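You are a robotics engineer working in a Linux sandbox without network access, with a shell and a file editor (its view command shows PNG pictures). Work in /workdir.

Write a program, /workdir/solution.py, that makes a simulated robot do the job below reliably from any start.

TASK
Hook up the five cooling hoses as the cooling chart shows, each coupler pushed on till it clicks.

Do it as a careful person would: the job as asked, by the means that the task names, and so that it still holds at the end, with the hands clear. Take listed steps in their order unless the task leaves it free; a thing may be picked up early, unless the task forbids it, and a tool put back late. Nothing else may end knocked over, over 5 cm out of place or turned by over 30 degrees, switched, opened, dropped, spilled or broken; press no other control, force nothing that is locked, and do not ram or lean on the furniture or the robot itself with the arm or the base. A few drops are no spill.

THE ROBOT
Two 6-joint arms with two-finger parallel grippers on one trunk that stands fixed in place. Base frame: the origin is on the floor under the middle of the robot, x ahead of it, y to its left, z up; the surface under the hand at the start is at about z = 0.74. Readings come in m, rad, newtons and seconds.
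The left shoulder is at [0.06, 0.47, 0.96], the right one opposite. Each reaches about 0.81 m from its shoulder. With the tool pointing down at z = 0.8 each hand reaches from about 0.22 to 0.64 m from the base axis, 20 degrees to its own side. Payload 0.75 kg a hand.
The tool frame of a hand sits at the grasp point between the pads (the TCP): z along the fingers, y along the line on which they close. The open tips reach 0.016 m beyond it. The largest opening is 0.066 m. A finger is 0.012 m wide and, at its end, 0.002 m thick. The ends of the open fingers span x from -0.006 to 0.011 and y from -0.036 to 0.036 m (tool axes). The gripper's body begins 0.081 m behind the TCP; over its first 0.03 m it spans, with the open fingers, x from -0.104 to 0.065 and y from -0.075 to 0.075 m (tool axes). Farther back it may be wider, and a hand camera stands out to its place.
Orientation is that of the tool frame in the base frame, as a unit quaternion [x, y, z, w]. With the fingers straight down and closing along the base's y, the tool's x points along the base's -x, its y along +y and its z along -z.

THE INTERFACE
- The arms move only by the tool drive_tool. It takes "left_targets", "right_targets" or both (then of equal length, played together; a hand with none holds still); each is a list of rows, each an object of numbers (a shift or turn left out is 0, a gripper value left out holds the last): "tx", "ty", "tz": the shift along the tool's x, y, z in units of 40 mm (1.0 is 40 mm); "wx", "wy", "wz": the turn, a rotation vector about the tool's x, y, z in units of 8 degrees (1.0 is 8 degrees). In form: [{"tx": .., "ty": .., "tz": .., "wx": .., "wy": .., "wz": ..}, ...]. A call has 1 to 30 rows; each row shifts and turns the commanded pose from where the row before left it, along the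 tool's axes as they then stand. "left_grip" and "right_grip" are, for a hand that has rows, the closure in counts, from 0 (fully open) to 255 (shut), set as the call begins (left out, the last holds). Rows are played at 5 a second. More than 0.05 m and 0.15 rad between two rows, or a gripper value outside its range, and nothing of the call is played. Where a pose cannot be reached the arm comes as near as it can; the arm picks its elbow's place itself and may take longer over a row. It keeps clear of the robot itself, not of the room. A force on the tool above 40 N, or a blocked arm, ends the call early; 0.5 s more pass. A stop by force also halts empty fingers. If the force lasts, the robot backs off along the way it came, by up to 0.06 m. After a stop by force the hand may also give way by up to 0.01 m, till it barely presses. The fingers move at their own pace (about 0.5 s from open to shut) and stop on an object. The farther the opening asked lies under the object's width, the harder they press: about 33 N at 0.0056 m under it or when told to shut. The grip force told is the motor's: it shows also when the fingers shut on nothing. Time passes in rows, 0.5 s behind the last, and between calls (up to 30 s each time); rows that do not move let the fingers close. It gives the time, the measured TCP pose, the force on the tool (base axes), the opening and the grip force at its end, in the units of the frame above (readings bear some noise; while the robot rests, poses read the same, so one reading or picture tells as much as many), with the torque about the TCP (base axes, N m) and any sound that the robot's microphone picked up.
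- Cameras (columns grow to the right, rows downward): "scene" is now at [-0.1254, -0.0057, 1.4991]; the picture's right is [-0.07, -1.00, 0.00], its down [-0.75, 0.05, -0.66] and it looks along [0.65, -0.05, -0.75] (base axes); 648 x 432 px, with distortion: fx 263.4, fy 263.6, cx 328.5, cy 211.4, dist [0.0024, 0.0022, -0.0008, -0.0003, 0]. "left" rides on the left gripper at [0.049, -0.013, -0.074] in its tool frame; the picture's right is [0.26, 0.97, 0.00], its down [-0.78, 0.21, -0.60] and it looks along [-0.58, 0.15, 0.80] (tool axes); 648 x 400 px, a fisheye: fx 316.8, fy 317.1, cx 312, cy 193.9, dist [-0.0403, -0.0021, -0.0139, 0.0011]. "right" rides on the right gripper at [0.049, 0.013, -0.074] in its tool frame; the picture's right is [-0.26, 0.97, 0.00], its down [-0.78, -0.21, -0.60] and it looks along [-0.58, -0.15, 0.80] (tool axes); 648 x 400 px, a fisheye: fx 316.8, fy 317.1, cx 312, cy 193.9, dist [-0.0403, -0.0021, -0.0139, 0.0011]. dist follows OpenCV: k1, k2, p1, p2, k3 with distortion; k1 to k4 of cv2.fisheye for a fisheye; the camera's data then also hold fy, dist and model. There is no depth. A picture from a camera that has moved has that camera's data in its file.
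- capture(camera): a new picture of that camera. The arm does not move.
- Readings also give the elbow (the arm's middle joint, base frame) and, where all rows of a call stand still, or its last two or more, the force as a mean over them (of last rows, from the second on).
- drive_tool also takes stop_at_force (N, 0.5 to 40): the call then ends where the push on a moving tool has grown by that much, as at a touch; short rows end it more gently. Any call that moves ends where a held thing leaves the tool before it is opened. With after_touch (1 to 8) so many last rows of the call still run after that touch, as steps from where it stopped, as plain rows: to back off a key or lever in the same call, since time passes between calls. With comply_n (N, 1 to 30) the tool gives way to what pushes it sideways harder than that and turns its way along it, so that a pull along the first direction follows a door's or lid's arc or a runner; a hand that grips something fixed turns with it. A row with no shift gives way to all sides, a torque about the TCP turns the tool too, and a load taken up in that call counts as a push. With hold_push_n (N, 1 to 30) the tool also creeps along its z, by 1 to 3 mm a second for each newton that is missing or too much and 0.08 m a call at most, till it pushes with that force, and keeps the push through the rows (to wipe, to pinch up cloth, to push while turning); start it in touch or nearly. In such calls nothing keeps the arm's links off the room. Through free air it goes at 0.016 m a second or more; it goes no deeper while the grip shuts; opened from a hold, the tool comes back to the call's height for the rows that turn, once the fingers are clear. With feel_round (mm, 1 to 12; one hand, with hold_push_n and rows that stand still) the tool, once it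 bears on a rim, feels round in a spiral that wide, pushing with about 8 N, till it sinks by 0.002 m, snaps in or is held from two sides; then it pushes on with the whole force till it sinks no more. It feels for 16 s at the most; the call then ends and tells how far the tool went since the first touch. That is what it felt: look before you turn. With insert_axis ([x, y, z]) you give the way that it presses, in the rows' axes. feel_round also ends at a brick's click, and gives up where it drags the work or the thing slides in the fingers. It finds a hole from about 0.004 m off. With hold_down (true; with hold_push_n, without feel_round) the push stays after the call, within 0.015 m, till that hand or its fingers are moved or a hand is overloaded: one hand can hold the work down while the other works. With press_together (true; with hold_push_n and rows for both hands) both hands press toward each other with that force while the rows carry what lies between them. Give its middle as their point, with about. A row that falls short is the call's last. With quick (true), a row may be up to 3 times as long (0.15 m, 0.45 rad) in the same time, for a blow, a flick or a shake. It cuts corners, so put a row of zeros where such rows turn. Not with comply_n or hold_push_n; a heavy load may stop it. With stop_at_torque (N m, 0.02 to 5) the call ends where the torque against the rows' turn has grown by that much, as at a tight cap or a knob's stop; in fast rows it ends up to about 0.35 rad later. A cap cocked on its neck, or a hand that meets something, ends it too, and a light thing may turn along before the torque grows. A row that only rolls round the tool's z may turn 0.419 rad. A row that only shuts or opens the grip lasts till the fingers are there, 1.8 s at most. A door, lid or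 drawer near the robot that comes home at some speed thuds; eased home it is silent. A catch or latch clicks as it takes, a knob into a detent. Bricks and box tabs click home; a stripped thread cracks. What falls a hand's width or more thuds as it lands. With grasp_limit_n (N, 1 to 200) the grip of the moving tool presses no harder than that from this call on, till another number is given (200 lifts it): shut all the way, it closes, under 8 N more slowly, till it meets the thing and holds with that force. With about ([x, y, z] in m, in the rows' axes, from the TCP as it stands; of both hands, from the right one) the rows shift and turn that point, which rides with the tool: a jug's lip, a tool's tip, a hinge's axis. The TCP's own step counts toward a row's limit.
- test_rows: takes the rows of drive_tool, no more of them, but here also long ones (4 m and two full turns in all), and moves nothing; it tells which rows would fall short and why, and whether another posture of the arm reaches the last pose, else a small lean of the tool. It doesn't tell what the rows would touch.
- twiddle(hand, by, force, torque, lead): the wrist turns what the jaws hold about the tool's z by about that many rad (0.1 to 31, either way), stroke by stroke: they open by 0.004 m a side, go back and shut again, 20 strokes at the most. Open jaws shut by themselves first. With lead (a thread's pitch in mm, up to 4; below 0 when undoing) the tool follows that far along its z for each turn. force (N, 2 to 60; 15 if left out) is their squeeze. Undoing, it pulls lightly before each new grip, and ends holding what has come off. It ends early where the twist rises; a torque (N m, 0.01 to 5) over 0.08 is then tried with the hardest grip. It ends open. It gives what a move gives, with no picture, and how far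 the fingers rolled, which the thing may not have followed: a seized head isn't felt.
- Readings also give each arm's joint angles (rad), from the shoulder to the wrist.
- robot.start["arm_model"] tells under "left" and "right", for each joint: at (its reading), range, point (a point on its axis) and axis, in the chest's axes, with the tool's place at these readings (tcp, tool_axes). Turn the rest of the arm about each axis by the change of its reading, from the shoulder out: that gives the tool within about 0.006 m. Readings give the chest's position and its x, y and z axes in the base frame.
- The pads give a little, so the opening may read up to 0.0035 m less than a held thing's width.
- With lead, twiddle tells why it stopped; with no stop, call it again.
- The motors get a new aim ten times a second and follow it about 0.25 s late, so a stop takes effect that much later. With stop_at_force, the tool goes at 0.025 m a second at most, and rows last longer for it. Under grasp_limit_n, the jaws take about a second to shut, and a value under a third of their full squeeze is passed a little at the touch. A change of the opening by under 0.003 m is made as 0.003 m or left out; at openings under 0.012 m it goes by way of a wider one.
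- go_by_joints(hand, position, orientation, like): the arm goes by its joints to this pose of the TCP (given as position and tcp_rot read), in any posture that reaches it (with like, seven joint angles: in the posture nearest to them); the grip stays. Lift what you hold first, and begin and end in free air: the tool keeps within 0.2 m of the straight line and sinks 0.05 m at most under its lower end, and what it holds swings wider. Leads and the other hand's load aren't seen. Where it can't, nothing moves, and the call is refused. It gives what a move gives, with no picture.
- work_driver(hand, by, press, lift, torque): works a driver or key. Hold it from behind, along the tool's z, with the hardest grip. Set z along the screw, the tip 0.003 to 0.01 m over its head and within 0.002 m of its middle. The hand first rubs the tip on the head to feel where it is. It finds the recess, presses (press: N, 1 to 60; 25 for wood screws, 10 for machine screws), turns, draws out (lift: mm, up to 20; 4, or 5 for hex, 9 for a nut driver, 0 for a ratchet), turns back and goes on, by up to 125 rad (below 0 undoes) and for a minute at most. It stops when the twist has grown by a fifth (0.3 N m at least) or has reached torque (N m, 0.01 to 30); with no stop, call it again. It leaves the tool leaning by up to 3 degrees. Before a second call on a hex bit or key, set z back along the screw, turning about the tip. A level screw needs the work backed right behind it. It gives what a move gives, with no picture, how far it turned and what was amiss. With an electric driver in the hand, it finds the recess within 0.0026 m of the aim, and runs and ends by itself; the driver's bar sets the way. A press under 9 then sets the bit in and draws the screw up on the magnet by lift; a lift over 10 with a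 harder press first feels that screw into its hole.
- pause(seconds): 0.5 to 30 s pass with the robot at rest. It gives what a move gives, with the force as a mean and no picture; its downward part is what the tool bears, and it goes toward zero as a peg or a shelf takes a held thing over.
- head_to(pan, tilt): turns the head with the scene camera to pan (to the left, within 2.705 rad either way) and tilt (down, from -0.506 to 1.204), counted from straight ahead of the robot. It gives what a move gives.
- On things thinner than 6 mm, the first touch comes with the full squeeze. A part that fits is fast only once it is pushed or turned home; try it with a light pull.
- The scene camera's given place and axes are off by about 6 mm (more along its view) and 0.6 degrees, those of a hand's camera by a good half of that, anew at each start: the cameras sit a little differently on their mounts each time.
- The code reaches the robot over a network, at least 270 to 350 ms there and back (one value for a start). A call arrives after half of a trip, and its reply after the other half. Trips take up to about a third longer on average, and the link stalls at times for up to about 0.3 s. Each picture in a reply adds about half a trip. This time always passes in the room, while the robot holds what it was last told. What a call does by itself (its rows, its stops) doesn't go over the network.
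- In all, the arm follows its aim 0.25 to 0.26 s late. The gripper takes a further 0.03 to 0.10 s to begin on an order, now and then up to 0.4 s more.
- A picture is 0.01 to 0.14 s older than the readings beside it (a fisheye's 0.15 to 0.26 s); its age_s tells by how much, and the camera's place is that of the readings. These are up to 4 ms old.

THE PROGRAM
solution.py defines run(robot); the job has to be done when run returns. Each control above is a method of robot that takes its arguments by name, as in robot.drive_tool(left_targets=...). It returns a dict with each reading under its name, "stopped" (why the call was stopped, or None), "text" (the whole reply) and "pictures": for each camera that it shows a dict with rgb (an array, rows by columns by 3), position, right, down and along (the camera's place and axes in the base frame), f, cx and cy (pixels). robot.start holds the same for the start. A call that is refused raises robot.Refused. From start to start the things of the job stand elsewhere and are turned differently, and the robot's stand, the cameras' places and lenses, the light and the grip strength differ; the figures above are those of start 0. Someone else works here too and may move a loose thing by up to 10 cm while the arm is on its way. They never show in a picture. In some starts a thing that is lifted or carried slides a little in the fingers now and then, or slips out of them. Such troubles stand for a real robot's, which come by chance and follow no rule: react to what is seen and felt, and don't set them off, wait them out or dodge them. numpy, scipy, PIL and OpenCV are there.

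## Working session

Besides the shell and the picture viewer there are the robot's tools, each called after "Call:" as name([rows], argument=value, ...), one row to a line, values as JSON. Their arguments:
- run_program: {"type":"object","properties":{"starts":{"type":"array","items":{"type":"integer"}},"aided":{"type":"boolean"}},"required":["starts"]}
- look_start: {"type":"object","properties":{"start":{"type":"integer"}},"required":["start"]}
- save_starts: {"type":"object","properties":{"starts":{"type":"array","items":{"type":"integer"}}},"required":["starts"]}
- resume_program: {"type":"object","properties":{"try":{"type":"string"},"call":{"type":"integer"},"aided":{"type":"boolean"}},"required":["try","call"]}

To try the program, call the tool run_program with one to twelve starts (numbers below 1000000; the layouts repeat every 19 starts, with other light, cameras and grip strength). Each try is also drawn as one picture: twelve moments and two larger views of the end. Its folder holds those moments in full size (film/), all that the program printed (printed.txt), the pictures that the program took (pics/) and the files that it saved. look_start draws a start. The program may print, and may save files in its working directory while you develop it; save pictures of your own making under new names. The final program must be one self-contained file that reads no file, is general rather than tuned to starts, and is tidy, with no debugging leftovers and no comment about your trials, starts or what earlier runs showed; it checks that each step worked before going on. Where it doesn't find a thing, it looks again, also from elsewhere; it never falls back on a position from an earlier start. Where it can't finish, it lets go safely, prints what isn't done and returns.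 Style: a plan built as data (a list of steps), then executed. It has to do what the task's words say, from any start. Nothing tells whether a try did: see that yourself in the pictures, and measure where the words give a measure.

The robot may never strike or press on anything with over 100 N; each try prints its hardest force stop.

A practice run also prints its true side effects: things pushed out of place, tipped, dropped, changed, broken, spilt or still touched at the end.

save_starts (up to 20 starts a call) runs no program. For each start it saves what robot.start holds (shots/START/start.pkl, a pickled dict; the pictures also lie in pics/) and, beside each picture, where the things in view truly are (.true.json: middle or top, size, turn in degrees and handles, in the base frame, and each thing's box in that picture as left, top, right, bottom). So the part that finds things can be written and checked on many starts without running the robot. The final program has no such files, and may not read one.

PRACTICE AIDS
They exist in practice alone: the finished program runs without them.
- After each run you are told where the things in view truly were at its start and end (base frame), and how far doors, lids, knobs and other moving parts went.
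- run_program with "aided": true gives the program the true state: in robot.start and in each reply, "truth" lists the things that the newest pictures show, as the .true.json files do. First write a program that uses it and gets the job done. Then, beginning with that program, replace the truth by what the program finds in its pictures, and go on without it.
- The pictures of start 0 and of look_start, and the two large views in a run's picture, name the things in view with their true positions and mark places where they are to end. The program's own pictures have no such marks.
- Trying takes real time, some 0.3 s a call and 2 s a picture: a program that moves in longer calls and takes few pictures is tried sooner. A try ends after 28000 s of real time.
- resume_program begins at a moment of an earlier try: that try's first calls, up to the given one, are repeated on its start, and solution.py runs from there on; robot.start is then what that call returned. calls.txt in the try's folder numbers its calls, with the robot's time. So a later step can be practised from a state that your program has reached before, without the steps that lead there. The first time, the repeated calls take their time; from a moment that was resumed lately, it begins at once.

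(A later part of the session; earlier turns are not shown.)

View /workdir/v/a.png

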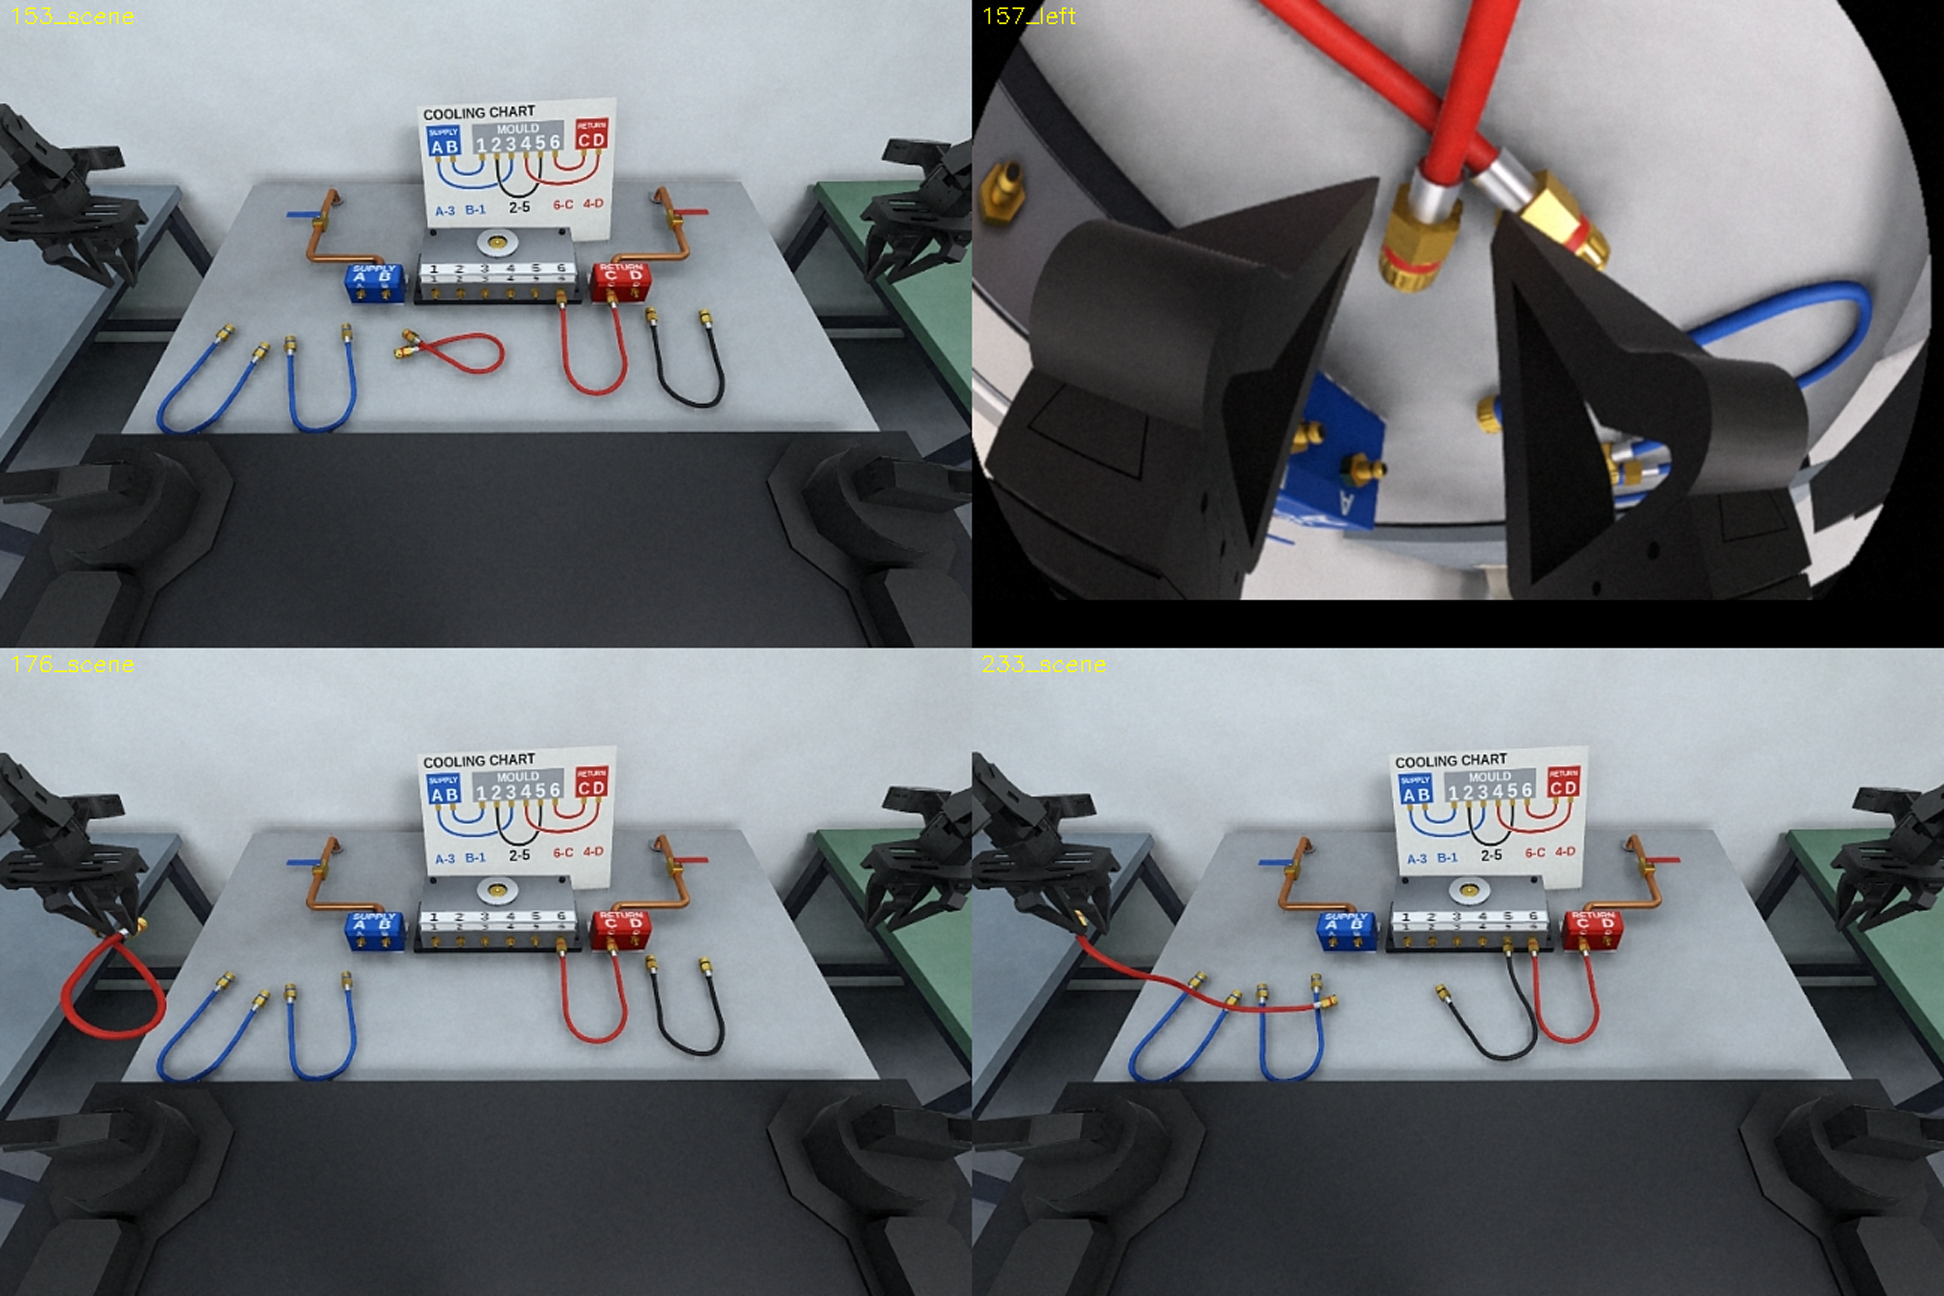

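```bash
cd /workdir && ls && wc -l src/*.py && cat build.sh
```

```text
ba1.py
ba2.py
build.sh
coupfit.py
data.py
dev.py
geo.py
jam.py
kin.py
kp.py
lay19.pkl
lay19.py
lay19b.py
looks.pkl
looks.py
mont.py
montage.py
pics
plans.py
presses.py
replay.py
rig.pkl
rigfit.py
runs
shapefit.py
shots
solution.py
src
src_v1
src_v2
src_v3
start0
stats.py
summ.py
t.py
t1.py
t2.py
t3.py
t4.py
t_plan.py
t_scene.py
v
x1.py
x10.py
x11.py
x12.py
x13.py
x14.py
x15.py
x2.py
x3.py
x4.py
x5.py
x6.py
x7.py
x8.py
x9.py
xlib.py
zoom.py
  119 src/a_core.py
   81 src/b_arm.py
  166 src/c_fit.py
  156 src/d_models.py
  118 src/e_plan.py
  188 src/f_scene.py
  209 src/g_hand.py
  290 src/h_moves.py
  234 src/i_job.py
   89 src/z_debug.py
 1650 total
#!/bin/bash
cd /workdir
if [ "$1" = final ]; then cat src/[a-y]_*.py > solution.py; else cat src/[a-z]_*.py > solution.py; fi
python3 -c "import solution" && wc -l solution.py
```

```bash
cd /workdir && cat src/a_core.py src/b_arm.py src/c_fit.py
```

```text
"""Hooks up the five cooling hoses as the cooling chart shows."""
import functools
import itertools
from dataclasses import dataclass

import cv2
import numpy as np
from scipy.ndimage import map_coordinates
from scipy.optimize import linear_sum_assignment
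from scipy.spatial.transform import Rotation

X, Y, Z = np.eye(3)
TABLE = 0.74
SIDES = {"left": 1, "right": -1}


# ------------------------------------------------------------------ geometry

def turn(vector):
    """The rotation matrix of a rotation vector."""
    return cv2.Rodrigues(np.asarray(vector, float))[0]


def turn_of(matrix):
    return Rotation.from_matrix(matrix).as_rotvec()


def unit(v):
    return v / np.linalg.norm(v, axis=-1, keepdims=True)


def wrap(angle):
    return (angle + np.pi) % (2 * np.pi) - np.pi


def heading(v):
    return np.arctan2(v[..., 1], v[..., 0])


def frame(yaw, rise=0.0, roll=0.0):
    """Axes of a thing whose x has this yaw and rise and that is rolled about its x."""
    return turn(yaw * Z) @ turn(-rise * Y) @ turn(roll * X)


def leaning(pitch):
    """Tool axes with the fingers down, closing along y, and their tips swung forward by pitch."""
    return turn(-pitch * Y) @ np.diag([-1.0, 1.0, -1.0])


class Camera:
    """A lens at a place; its axes are right, down and along."""

    def __init__(self, picture, place=None, axes=None):
        self.picture = picture
        if place is None:
            place = np.array(picture["position"], float)
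            axes = np.array([picture[k] for k in ("right", "down", "along")], float).T
            axes = Rotation.from_matrix(axes).as_matrix()
        self.place, self.axes = place, axes
        self.f = np.array([picture["f"], picture.get("fy", picture["f"])])
        self.centre = np.array([picture["cx"], picture["cy"]])
        self.k = np.array(picture.get("dist", np.zeros(5)))
        self.fisheye = picture.get("model") == "fisheye"

    def at(self, place, axes):
        return Camera(self.picture, place, axes)

    def _bend(self, t):
        k, t2 = self.k, t * t
        return 1 + t2 * (k[0] + t2 * (k[1] + t2 * (k[2] + t2 * k[3])))

    def _distort(self, x, y):
        k, r2 = self.k, x * x + y * y
        g = r2 * (k[0] + r2 * (k[1] + r2 * k[4]))
        return np.stack([x * g + 2 * k[2] * x * y + k[3] * (r2 + 2 * x * x),
                         y * g + 2 * k[3] * x * y + k[2] * (r2 + 2 * y * y)], -1)

    def pixel(self, points):
        q = (np.asarray(points, float) - self.place) @ self.axes
        if self.fisheye:
            r = np.hypot(q[..., 0], q[..., 1]) + 1e-12
            t = np.arctan2(r, q[..., 2])
            m = q[..., :2] * (t * self._bend(np.minimum(t, 1.2)) / r)[..., None]
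        else:
            m = q[..., :2] / q[..., 2:]
            m = m + self._distort(m[..., 0], m[..., 1])
        return m * self.f + self.centre

    def ray(self, pixels):
        m = (np.asarray(pixels, float) - self.centre) / self.f
        if self.fisheye:
            t = d = np.linalg.norm(m, axis=-1, keepdims=True) + 1e-12
            for _ in range(8):
                t = d / self._bend(np.minimum(t, 1.2))
            v = np.concatenate([m * np.sin(t) / d, np.cos(t)], -1)
        else:
            v = m
            for _ in range(5):
                v = m - self._distort(v[..., 0], v[..., 1])
            v = unit(np.concatenate([v, np.ones_like(v[..., :1])], -1))
        return v @ self.axes.T

    def on_level(self, pixels, z):
        v = self.ray(pixels)
        return self.place + v * (z - self.place[2]) / v[..., 2:]


def sample(image, pixels):
    """The image's values at a grid of pixels, interpolated."""
    p = np.asarray(pixels, np.float32)
    return cv2.remap(image, p[..., 0], p[..., 1], cv2.INTER_LINEAR)


def blur(image, sigma):
    return cv2.GaussianBlur(image, (0, 0), sigma)


def ramp(value, low, high):
    return np.clip((value - low) / (high - low), 0, 1)


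# ---------------------------------------------------------------------- arms

JOINTS = [0, 1, 3, 4, 5, 6]
STIFFNESS = np.array([78.0, 200.0, 190.0, 40.0, 90.0, 25.0])    # N m per rad
LAST_LINK = np.array([-Z, Y, X]).T


class Arm:
    """Kinematics of one arm. Its angles are the readings, mirrored for the left arm."""

    def __init__(self, start, side):
        model = start["arm_model"][side]
        _, shoulder, _, elbow, _, wrist, _ = np.array(model["point"])
        self.shoulder = shoulder + np.array(start["chest position"])
        self.upper = np.linalg.norm(elbow - shoulder)
        self.fore = np.linalg.norm(wrist - elbow)
        self.hand = np.linalg.norm(np.array(model["tcp"]) - wrist)
        forward = np.cross(model["axis"][1], Z)
        self.crank = np.arctan2((elbow - shoulder) @ forward, (elbow - shoulder)[2]) - model["at"][1]
        self.mirror = np.array([-SIDES[side], 1, 1, -SIDES[side], 1, -SIDES[side]])
        self.low, self.high = np.array(model["range"])[JOINTS].T

    def _links(self, q):
        waist = turn(q[0] * Z)
        fore = waist @ turn((q[1] + q[2] - np.pi / 2) * Y)
        elbow = self.shoulder + waist @ turn((q[1] + self.crank) * Y)[:, 2] * self.upper
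        return waist, fore, elbow, elbow + fore[:, 0] * self.fore

    def pose(self, q):
        _, fore, _, wrist = self._links(q)
        axes = fore @ turn(q[3] * X) @ turn(q[4] * Y) @ turn(q[5] * X) @ LAST_LINK
        return wrist + axes[:, 2] * self.hand, axes

    def jacobian(self, q):
        waist, fore, elbow, wrist = self._links(q)
        place, axes = self.pose(q)
        about = np.array([Z, waist[:, 1], waist[:, 1], fore[:, 0], fore @ turn(q[3] * X)[:, 1], axes[:, 2]])
        through = np.array([self.shoulder, self.shoulder, elbow, wrist, wrist, wrist])
        return np.vstack([np.cross(about, place - through).T, about.T])

    def stretch(self, place, axes):
        """The distance from shoulder to wrist that a pose asks for, as a share of the arm's length."""
        return np.linalg.norm(place - axes[:, 2] * self.hand - self.shoulder) / (self.upper + self.fore)

    def angles(self, place, axes):
        """The joint angles for a pose, with the elbow up and the wrist bent down."""
        wrist = place - axes[:, 2] * self.hand - self.shoulder
        a, b = self.upper, self.fore
        d = min(np.linalg.norm(wrist), a + b - 1e-6)
        lean = np.arctan2(np.hypot(*wrist[:2]), wrist[2]) - np.arccos((a * a + d * d - b * b) / (2 * a * d))
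        bend = np.arccos(np.clip((d * d - a * a - b * b) / (2 * a * b), -1, 1))
        q = np.array([heading(wrist), lean - self.crank, bend + self.crank])
        m = self._links(q)[1].T @ axes @ LAST_LINK.T
        return np.r_[q, np.arctan2(m[1, 0], -m[2, 0]), np.arccos(np.clip(m[0, 0], -1, 1)), np.arctan2(m[0, 1], m[0, 2])]

    def strain(self, poses):
        """How awkward a run of poses is: 0 if easy, infinite if out of reach, at a stop or with a straight wrist."""
        stretch = max(self.stretch(*pose) for pose in poses)
        if stretch > 0.985:
            return np.inf
        q = np.array([self.angles(*pose) for pose in poses])
        room = min((q - self.low).min(), (self.high - q).min())
        if room < 0.12 or q[:, 4].min() < 0.17 or np.abs(np.diff(q, axis=0)).max(initial=0) > 2:
            return np.inf
        return (3 * ramp(stretch, 0.94, 0.985) ** 2 + 2 * ramp(q[:, 4].min(), 0.45, 0.17) ** 2
                + ramp(room, 0.4, 0.12) ** 2)

    def play(self, q):
        """How far each joint sags under the arm's weight, and how far friction holds it back (rad)."""
        lever = -self.jacobian(q)[2]
        sag = lever * [0, 0.041, 0.026, 0.045, 0.031, 0]
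        return sag, [0.0046, 0.0028, 0.0034, 0.0044, 0.0022, 0.0047] + np.abs(lever) * [0, 0.0224, 0.0168, 0, 0.018, 0]


def between(a, b, step=0.03, swing=0.12, least=1):
    """Poses along the straight way from pose a to pose b."""
    r = turn_of(a[1].T @ b[1])
    n = int(max(least, np.ceil(np.linalg.norm(b[0] - a[0]) / step), np.ceil(np.linalg.norm(r) / swing)))
    return [(a[0] + (b[0] - a[0]) * t, a[1] @ turn(r * t)) for t in np.arange(1, n + 1) / n]


# ------------------------------------------------- fitting solids to pictures

BRASS, BLUE, RED, BLACK, WHITE = range(5)
COLOURS = {"blue": BLUE, "red": RED, "black": BLACK}


class View:
    """A picture, split into one channel for each colour that matters."""

    def __init__(self, picture):
        self.camera = Camera(picture)
        rgb = blur(np.asarray(picture["rgb"], np.float32), 0.6)
        top, low = rgb.max(2), rgb.min(2)
        grey = (top - low < 0.2 * top) & (top > 0.55 * np.percentile(top, 97))
        white = np.median(rgb[grey], axis=0) if grey.sum() > 100 else np.full(3, 180.0)
        self.rgb = rgb = (rgb / white).astype(np.float32)
        r, g, b = np.moveaxis(rgb, 2, 0)
        total = r + g + b + 0.15
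        light = np.log(rgb.max(2) + 0.12) / 1.3
        self.channels = np.stack([np.clip((np.minimum(r, g) - b) / total / 0.27, 0, 1),
                                  np.clip((b - r) / total / 0.45, 0, 1),
                                  np.clip(((r - g) / total - 0.15) / 0.4, 0, 1),
                                  -light, light], -1).astype(np.float32)
        self.clear = np.ones(top.shape, np.float32)
        if self.camera.fisheye:
            v, u = np.indices(top.shape)
            self.clear[np.hypot(u - self.camera.centre[0], v - self.camera.centre[1]) > 0.96 * self.camera.f[0]] = 0

    def hide(self, camera, parts, margin=3):
        """Marks the pixels that these solids cover as telling nothing."""
        for corners, _ in parts:
            rim = corners[hull(corners, camera.place, corners.mean(0) - camera.place)[0]]
            rim = np.linspace(rim, np.roll(rim, -1, 0), 8, endpoint=False, axis=1).reshape(-1, 3)
            rim = np.round(camera.pixel(rim)).astype(np.int32)
            cv2.fillPoly(self.clear, [rim], 0)
            cv2.polylines(self.clear, [rim], True, 0, 2 * margin + 1)

    def at(self, pixels, kinds):
        """Each pixel's value in its own channel, and whether it can be seen."""
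        u, v = pixels[..., 0], pixels[..., 1]
        kinds = np.broadcast_to(kinds, u.shape)
        return (map_coordinates(self.channels, [v, u, kinds], order=1, mode="nearest"),
                map_coordinates(self.clear, [v, u], order=0))

    def edges(self, pixels, outward, kinds, reach):
        """Looks along the normals for the place where each colour ends."""
        s = np.arange(-reach - 1.5, reach + 1.6, 0.5)
        grid = pixels[:, None] + outward[:, None] * s[:, None]
        value, clear = self.at(grid, kinds[:, None])
        colour = sample(self.rgb, grid)
        drop = (value[:, :-6] - value[:, 6:]) * clear[:, :-6] * clear[:, 6:]
        steep = np.linalg.norm(colour[:, 2:-4] - colour[:, 4:-2], axis=-1)
        score = np.maximum(drop, 0) ** 2 * steep ** 0.7
        s = s[3:-3]
        row = np.arange(len(pixels))
        best = np.clip(np.argmax(score * np.exp(-(s / reach) ** 2), 1), 1, len(s) - 2)
        a, b, c = (score[row, best + i] for i in (-1, 0, 1))
        peak = (b >= a) & (b >= c)
        offset = s[best] + 0.25 * (a - c) / np.minimum(a - 2 * b + c, -1e-9) * peak
        return offset, ramp(drop[row, best], 0.06, 0.25) * peak, clear[:, len(s) // 2 + 3]


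def prism(x0, x1, r0, r1=None, sides=20, phase=0.0, at=(0, 0, 0)):
    a = phase + np.arange(sides) * 2 * np.pi / sides
    return np.vstack([np.c_[np.full(sides, x), r * np.cos(a), r * np.sin(a)]
                      for x, r in ((x0, r0), (x1, r1 or r0))]) + at


def box(xs, ys, zs):
    return np.array(list(itertools.product(xs, ys, zs)))


def flatten(points, eye, toward):
    """Where points appear from eye on a plane across toward."""
    w = unit(np.asarray(toward, float))
    u = unit(np.cross(w, np.eye(3)[np.argmin(np.abs(w))]))
    d = points - eye
    return np.stack([d @ u, d @ np.cross(w, u)], -1) / np.maximum(d @ w, 1e-4)[..., None]


def hull(corners, eye, toward):
    flat = flatten(corners, eye, toward)
    order = cv2.convexHull((flat * 1000).astype(np.float32), returnPoints=False).ravel()
    return order, flat[order]


def outline(parts, eye, toward, spacing):
    """Points on the visible outlines of convex solids that are listed from near to far.

    Gives for each point its place, a second one along the outline, its colour and its solid.
    """
    rims = [hull(corners, eye, toward) for corners, _ in parts]
    found = []
    for i, ((corners, kind), (order, _)) in enumerate(zip(parts, rims)):
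        if kind is None:
            continue
        rim = corners[np.r_[order, order[0]]]
        run = np.r_[0, np.cumsum(np.linalg.norm(np.diff(unit(rim - eye), axis=0), axis=1) + 1e-9)]
        marks = np.linspace(0, run[-1], 2 * max(8, int(run[-1] / spacing)) + 1)[1::2]
        k = np.searchsorted(run, marks) - 1
        along = rim[k + 1] - rim[k]
        points = rim[k] + along * ((marks - run[k]) / np.diff(run)[k])[:, None]
        found.append((points, points + 1e-4 * unit(along), np.full(len(k), kind), np.full(len(k), i)))
    points, ahead, kinds, owner = map(np.concatenate, zip(*found))
    flat, shown = flatten(points, eye, toward), np.ones(len(points), bool)
    for i, ((_, kind), (_, rim)) in enumerate(zip(parts, rims)):
        side = unit(np.roll(rim, -1, 0) - rim)
        d = flat[:, None] - rim
        inside = (side[:, 0] * d[..., 1] - side[:, 1] * d[..., 0]).min(1) > -0.003
        shown &= ~(inside & ((owner > i) | ((owner < i) & (kinds == kind))))
    return points[shown], ahead[shown], kinds[shown], owner[shown]


def normals(camera, points, ahead):
    pixels = camera.pixel(points)
    t = unit(camera.pixel(ahead) - pixels)
    return pixels, np.stack([t[..., 1], -t[..., 0]], -1)


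@dataclass
class Fit:
    x: np.ndarray            # the parameters
    information: np.ndarray  # their inverse covariance
    support: np.ndarray      # for each outline point in view, how well the picture bears it out
    owner: np.ndarray        # and the solid that it belongs to

    def share(self, solids=None):
        s = self.support if solids is None else self.support[np.isin(self.owner, solids)]
        return s.sum() / max(len(s), 8)


def fit(view, camera_of, outline_of, x, mean, information, reaches, noise=1.5):
    """Moves a model till its outline lies on the picture's edges.

    camera_of(x) is the camera in the model's frame; mean and information are what is known of x.
    """
    x = np.array(x, float)
    for reach in reaches:
        camera = camera_of(x)
        points, ahead, kinds, owner = outline_of(camera.place)
        pixels, outward = normals(camera, points, ahead)
        offset, strength, clear = view.edges(pixels, outward, kinds, reach)
        slope = np.stack([((camera_of(x + 1e-5 * e).pixel(points) - pixels) * outward).sum(1) / 1e-5
                          for e in np.eye(len(x))], 1)
        step, width = np.zeros(len(x)), 0.3 + 0.25 * reach
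        for _ in range(6):
            agree = strength / (1 + ((offset - slope @ step) / width) ** 2) ** 2
            weighted = slope.T * agree / max(noise, width) ** 2
            total = weighted @ slope + information
            step = np.linalg.solve(total, weighted @ offset + information @ (mean - x))
        x = x + step
    support = strength / (1 + ((offset - slope @ step) / 1.5) ** 4)
    return Fit(x, total, support[clear > 0], owner[clear > 0])


def known(*spreads):
    return np.diag(1 / np.square(spreads))


def contrast(view, camera, points, ahead, kinds, gap):
    """For each of many placings of an outline, how much more of its colour it has inside than outside."""
    pixels, outward = normals(camera, points, ahead)
    (inner, a), (outer, b) = (view.at(pixels + outward * gap * s, kinds) for s in (-1, 1))
    return (np.clip(inner - outer, -0.6, 0.6) * a * b).mean(-1)
```

```bash
cd /workdir && cat src/d_models.py src/e_plan.py
```

```text
# ------------------------------------------------------------ shapes (metres)

def finger_parts(gap):
    """The fingers in the tool frame."""
    blade = np.array([[0.0095, 0, 0.016], [-0.0003, 0, 0.016], [0.0095, 0.002, 0.016], [-0.0003, 0.002, 0.016],
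                      [0.0218, 0.007, -0.045], [0.0218, 0.0285, -0.045],
                      [-0.0277, 0.0076, -0.06], [-0.0277, 0.0285, -0.06]])
    bulge = prism(0.01, 0.0261, 0.0123)[:, [1, 0, 2]] + [0.0163, 0, -0.0506]
    return [((v + Y * gap / 2) * [1, k, 1], BLACK) for k in (1, -1) for v in (bulge, blade)]


def palm_parts(gap):
    return [(box([-0.035, 0.022], [k * (gap / 2 + 0.007), k * 0.075], [-0.075, -0.055]), BLACK) for k in (1, -1)]


def mount_of(view, nominal, gap):
    """Where the hand's camera truly sits in the tool frame, from the outline of the fingers."""
    def camera_of(x):
        return nominal.at(nominal.place + x[:3], nominal.axes @ turn(x[3:]))

    def outline_of(eye):
        edge = outline(finger_parts(gap), eye, nominal.axes[:, 2], 0.02)
        return [a[edge[0][:, 2] > -0.052] for a in edge]

    fits = [fit(view, camera_of, outline_of, np.r_[nominal.axes[:, 2] * d, 0, 0, 0], np.zeros(6),
                known(*[0.004] * 3, *[0.004] * 3), (30, 20, 12, 8, 5, 3, 3)) for d in (-0.007, 0, 0.007)]
    best = max(fits, key=Fit.share)
    return camera_of(best.x), best.share()


# A coupler's frame is at its middle, with x toward its mouth.
MOUTH, TAIL = 0.022, -0.022
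HOSE_LENGTH = 0.40


def coupler_parts(colour):
    return [(prism(-0.034, TAIL, 0.0043), colour), (prism(TAIL, -0.0085, 0.0062), None),
            (prism(-0.0085, 0.006, 0.0109, sides=6, phase=np.pi / 2), BRASS), (prism(0.006, 0.0103, 0.0097), colour),
            (np.vstack([prism(0.0103, 0.0211, 0.0098), prism(0.0211, MOUTH, 0.0098, 0.0089)]), BRASS)]


def fit_coupler(view, guess, spreads, reaches=(12, 8, 5, 3, 3), starts=((0, 0),)):
    """Refines a coupler's pose. The spreads are for its shift along its own axes, its yaw and its rise."""
    parts, eye = coupler_parts(guess.colour), view.camera

    def moved(x):
        return Coupler(guess.colour, guess.place + frame(guess.yaw, guess.rise) @ x[:3],
                       guess.yaw + x[3], rise=guess.rise + x[4], roll=guess.roll + x[5])

    def camera_of(x):
        c = moved(x)
        axes = c.axes
        return eye.at(axes.T @ (eye.place - c.place), axes.T @ eye.axes)

    def outline_of(place):
        order = sorted(parts, key=lambda part: abs(part[0][:, 0].mean() - place[0]))
        edge = outline(order, place, -place, 0.008)
        return [a[edge[0][:, 0] > -0.0335] for a in edge]

    best = max((fit(view, camera_of, outline_of, [along, 0, 0, 0, rise, roll], [0, 0, 0, 0, 0, roll],
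                    known(*spreads, 0.5), reaches)
                for along, rise in starts for roll in (0, np.pi / 6)), key=Fit.share)
    found = moved(best.x)
    found.score = best.support.sum() / max(len(best.support), 60)
    return found


def hose_colour(view, coupler):
    """The colour of the hose just behind a coupler."""
    pixels = view.camera.pixel([coupler.point(along) for along in np.arange(-0.034, -0.026, 0.001)])
    blue, red = (np.median(view.at(pixels, kind)[0]) for kind in (BLUE, RED))
    return BLACK if max(blue, red) < 0.3 else BLUE if blue > red else RED


# The rig's frame is on the table under the middle of the mould's face, with x into the mould.
PORTS = dict(zip("AB123456CD", 0.05 * np.array([5.5, 4.5, 2.5, 1.5, 0.5, -0.5, -1.5, -2.5, -4.5, -5.5])))
PORT_HEIGHT, NIPPLE_TIP, SEATED = 0.045, -0.0219, -0.0302
BODIES = [(box([0, 0.05], [0.1956, 0.3044], [0.0069, 0.0705]), BLUE),
          (box([0, 0.05], [-0.3044, -0.1956], [0.0069, 0.0705]), RED),
          (box([0, 0.13], [-0.154, 0.154], [0, 0.09]), None)]
FRONTS = [(box([-0.0022], [-0.15, 0.15], [0.072, 0.089]), WHITE), (box([0.0002], [-0.175, 0.175], [0, 0.0173]), BLACK)]


def nipple_parts(port):
    at = (0, PORTS[port], PORT_HEIGHT)
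    return [(prism(NIPPLE_TIP, NIPPLE_TIP + 1e-4, 0.0026, at=at), BLACK),
            (np.vstack([prism(NIPPLE_TIP, -0.019, 0.0034, 0.0043, at=at), prism(-0.019, -0.0162, 0.0043, at=at)]), BRASS),
            (prism(-0.0162, -0.0085, 0.0038, at=at), BRASS),
            (prism(-0.0085, -0.001, 0.009, sides=6, phase=np.pi / 2, at=at), BRASS)]


def seated_parts(port, colour):
    at = (0, PORTS[port], PORT_HEIGHT)
    return [(prism(SEATED + x0, SEATED + x1, radius, sides=12, at=at), kind) for x0, x1, radius, kind in (
        (-0.04, -0.0085, 0.0062, None), (-0.0085, 0.006, 0.0102, BRASS), (0.006, 0.0103, 0.0097, colour),
        (0.0103, MOUTH, 0.0098, BRASS))] + nipple_parts(port)[-1:]


class Rig:
    """The mould between its supply and return blocks."""

    def __init__(self, place, yaw):
        self.place, self.yaw, self.axes = np.array(place), yaw, frame(yaw)
        self.taken = {}     # port: colour of the coupler on it

    def point(self, local):
        return self.place + np.asarray(local) @ self.axes.T

    def port(self, name, along=0.0):
        return self.point([along, PORTS[name], PORT_HEIGHT])

    def local(self, points):
        return (points - self.place) @ self.axes

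    def seen_by(self, camera):
        return camera.at(self.local(camera.place), self.axes.T @ camera.axes)

    def outline(self, eye, spacing=0.012):
        """The rig's visible edges from a place in its own frame; the long ones are thinned out."""
        near = sorted((p for p in PORTS if abs(PORTS[p] - eye[1]) < 2 * abs(eye[0])), key=lambda p: abs(PORTS[p] - eye[1]))
        small = [part for p in near for part in (seated_parts(p, self.taken[p]) if p in self.taken else nipple_parts(p))]
        bodies = sorted(BODIES, key=lambda part: abs(part[0][:, 1].mean() - eye[1]))
        edge = outline(small + FRONTS + bodies, eye, X, spacing)
        points, _, kinds, owner = edge
        keep = ((owner < len(small)) | (np.arange(len(owner)) % 3 == 0)) & ~((kinds == WHITE) & (points[:, 2] > 0.085))
        return [a[keep] for a in edge]

    def hide_in(self, view):
        whole = [(box([-0.002, 0.14], [-0.178, 0.178], [0, 0.0165]), None)]
        for port, y in PORTS.items():
            front, radius = (SEATED - 0.012, 0.012) if port in self.taken else (NIPPLE_TIP, 0.009)
            whole.append((prism(front, 0, radius, sides=8, at=(0, y, PORT_HEIGHT)), None))
        view.hide(self.seen_by(view.camera), whole + BODIES, 1)


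def fit_hand(view, rig, place, covariance):
    """How a hand at place has to be shifted and turned so that its camera shows the rig as the view does."""
    eye = view.camera

    def camera_of(x):
        twist = turn(x[3:])
        return rig.seen_by(eye.at(place + x[:3] + twist @ (eye.place - place), twist @ eye.axes))

    points, ahead, kinds, _ = rig.outline(rig.local(eye.place), 0.03)
    spread, swing = np.sqrt(np.diag(covariance)).reshape(2, 3).max(1).clip([0.003, 0.015])
    steps = np.linspace(-2.2 * spread, 2.2 * spread, 15)
    shifts = np.array(list(itertools.product(steps[1::3], steps, steps[2:-2])))
    guesses = []
    for roll in (-swing, 0, swing):
        moved = (shifts @ rig.axes)[:, None]
        score = contrast(view, camera_of(np.r_[0, 0, 0, roll, 0, 0]), points - moved, ahead - moved, kinds, 4)
        guesses.append(np.r_[shifts[score.argmax()], roll, 0, 0])
    return max((fit(view, camera_of, rig.outline, guess, np.zeros(6), np.linalg.inv(covariance), (16, 12, 8, 5, 3, 3))
                for guess in [np.zeros(6)] + guesses), key=Fit.share)


# ------------------------------------------------- couplers seen from above

LYING = TABLE + 0.0095      # height of a lying coupler's axis
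CELL = 0.002


@dataclass
class Coupler:
    colour: int
    place: np.ndarray
    yaw: float
    score: float = 1.0
    rise: float = 0.0
    roll: float = 0.0

    @property
    def axes(self):
        return frame(self.yaw, self.rise, self.roll)

    def point(self, along):
        return self.place + self.axes[:, 0] * along


class TableMap:
    """A view redrawn as a map of the table."""

    def __init__(self, view, low, high, level=LYING):
        self.low, self.level = np.array(low[:2], float), level
        self.grid = np.stack(np.meshgrid(np.arange(low[0], high[0], CELL), np.arange(low[1], high[1], CELL),
                                         [level], indexing="ij"), -1)[:, :, 0]
        pixels = view.camera.pixel(self.grid)
        self.clear = sample(view.clear, pixels) > 0.5
        rgb = sample(view.rgb, pixels)
        top = rgb.max(2)
        hidden = cv2.morphologyEx(np.uint8(top < 0.45), cv2.MORPH_OPEN, np.ones((17, 17)))
        self.clear &= cv2.dilate(hidden, np.ones((3, 3))) == 0
        bare = self.clear & (top - rgb.min(2) < 0.25 * top) & (top > 0.4)
        rgb = rgb / (np.median(rgb[bare], axis=0) if bare.any() else 1)
        light = np.where(self.clear, rgb[..., 1], 1)
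        ground = cv2.medianBlur(np.uint8(np.clip(light * 160, 80, 255)), 31) / 160
        r, g, b = np.moveaxis((rgb / ground[..., None]).astype(np.float32), 2, 0)
        total = r + g + b + 0.3
        dark = ramp(np.minimum(r, g), 0.85, 0.45)
        brass = ramp((np.minimum(r, g) - b) / total, 0.02, 0.15)
        blue = ramp((b - r) / total, 0.04, 0.15)
        red = ramp((r - g - 0.8 * np.maximum(g - b, 0)) / total, 0.03, 0.13)
        black = ramp(np.maximum(r, b), 0.72, 0.35) * (1 - np.maximum(brass, np.maximum(blue, red)))
        self.maps = np.stack([brass, blue * dark, red * dark, black], -1) * self.clear[..., None]

    def at(self, layer, points):
        cells = (points[..., :2] - self.low) / CELL
        return map_coordinates(layer, [cells[..., 0], cells[..., 1]], order=1, mode="nearest")

    def couplers(self, colours):
        """Couplers of these colours, as far as they are in view: brass, then a bare ferrule, then a hose."""
        brass = self.maps[..., BRASS]
        spots = self.grid[blur(brass, 2.0) > 0.25]
        if not len(spots):
            return []
        yaws = np.radians(np.arange(-180, 180, 7.5))
        ways = np.array([frame(yaw)[:2, :2].T for yaw in yaws])

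        def mean(layer, xs, ys):
            offsets = np.array(list(itertools.product(xs, ys))) / 1000 @ ways
            return self.at(layer, spots[:, None, None, :2] + offsets).mean(-1)

        body = (0.6 * mean(brass, (-7, -2, 3), (-6, 0, 6)) + 0.4 * mean(brass, (15, 19), (-5, 0, 5))
                - 0.3 * mean(brass, (-4, 6, 16), (-15, 15)) - 0.3 * mean(brass, (28,), (-5, 0, 5))
                - 0.5 * mean(brass, (-17, -21), (-2, 2)))
        scores = np.zeros((len(COLOURS) + 1,) + body.shape)
        for k in COLOURS.values():
            layer = self.maps[..., k]
            hose = np.clip(mean(layer, (-27, -32, -37, -43), (-2, 2))
                           - 0.5 * mean(layer, (-27, -35, -43), (-10, 10)), 0, 0.8)
            scores[k] = np.sqrt(np.maximum(body, 0) * (hose + 0.05)) - 0.15 * mean(layer, (-15,), (-2, 2))
        found = []
        while scores.max() > 0.33:
            _, i, j = np.unravel_index(scores.argmax(), scores.shape)
            d = (spots - spots[i]) @ frame(yaws[j])
            same = np.flatnonzero(np.hypot(np.maximum(np.abs(d[:, 0] - 0.004) - 0.011, 0), d[:, 1]) < 0.016)
            best = [np.unravel_index(scores[k, same].argmax(), (len(same), len(yaws))) for k in colours]
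            found.append([Coupler(k, spots[same[i]].copy(), yaws[j], scores[k, same[i], j])
                          for k, (i, j) in zip(colours, best)])
            scores[:, same] = 0
        gains = np.array([[max(c.score - 0.33, 0) for c in row] for row in found]).reshape(len(found), len(colours))
        return [found[i][j] for i, j in zip(*linear_sum_assignment(-gains)) if gains[i, j] > 0]

    def trace(self, colour, start, way, ends):
        """Follows a hose from start. Gives the cost and path to each (point, way) of ends, then of the best open end."""
        step, bends = 0.008, np.radians([-24, -14, -7, 0, 7, 14, 24])
        own = self.maps[..., colour]
        covered = np.maximum(cv2.dilate(np.delete(self.maps, colour, 2).max(2), np.ones((3, 3))), ~self.clear)
        price = (1 - np.maximum(blur(own, 0.8) * 1.15, 0.62 * covered).clip(0, 1)).astype(np.float32) ** 1.3
        price = cv2.copyMakeBorder(price[1:-1, 1:-1], 1, 1, 1, 1, cv2.BORDER_CONSTANT, value=0.4)
        paths = np.array([[start[:2] + np.array([dx, dy])] for dx in (-0.003, 0, 0.003) for dy in (-0.003, 0, 0.003)])
        ways, costs = np.full(len(paths), way), np.zeros(len(paths))
        best = [(np.inf, None)] * (len(ends) + 1)
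        for n in range(1, int(1.2 * HOSE_LENGTH / step)):
            parent = np.repeat(np.arange(len(paths)), len(bends))
            bend = np.tile(bends, len(paths))
            ways = ways[parent] + bend
            stride = step * np.c_[np.cos(ways), np.sin(ways)]
            tips = paths[parent, -1] + stride
            costs = costs[parent] + 0.5 * (self.at(price, tips) + self.at(price, tips - stride / 2)) + 1.2 * bend ** 2
            order = np.argsort(costs)
            cells = np.round(np.c_[tips[order] / 0.004, wrap(ways[order]) / 0.25]).astype(np.int64) @ [1 << 24, 1 << 12, 1]
            keep = order[np.sort(np.unique(cells, return_index=True)[1])[:2500]]
            paths = np.concatenate([paths[parent[keep]], tips[keep, None]], 1)
            ways, costs = ways[keep], costs[keep]
            if n * step > 0.75 * HOSE_LENGTH:
                misfit = costs + 0.5 * ((n * step - HOSE_LENGTH) / 0.02) ** 2
                totals = [misfit + np.square(paths[:, -1] - point[:2]).sum(1) / 0.008 ** 2
                          + (wrap(ways - out - np.pi) / 0.5) ** 2 for point, out in ends] + [misfit]
                best = [min(old, (total.min(), paths[total.argmin()]), key=lambda pair: pair[0])
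                        for old, total in zip(best, totals)]
        return best
```

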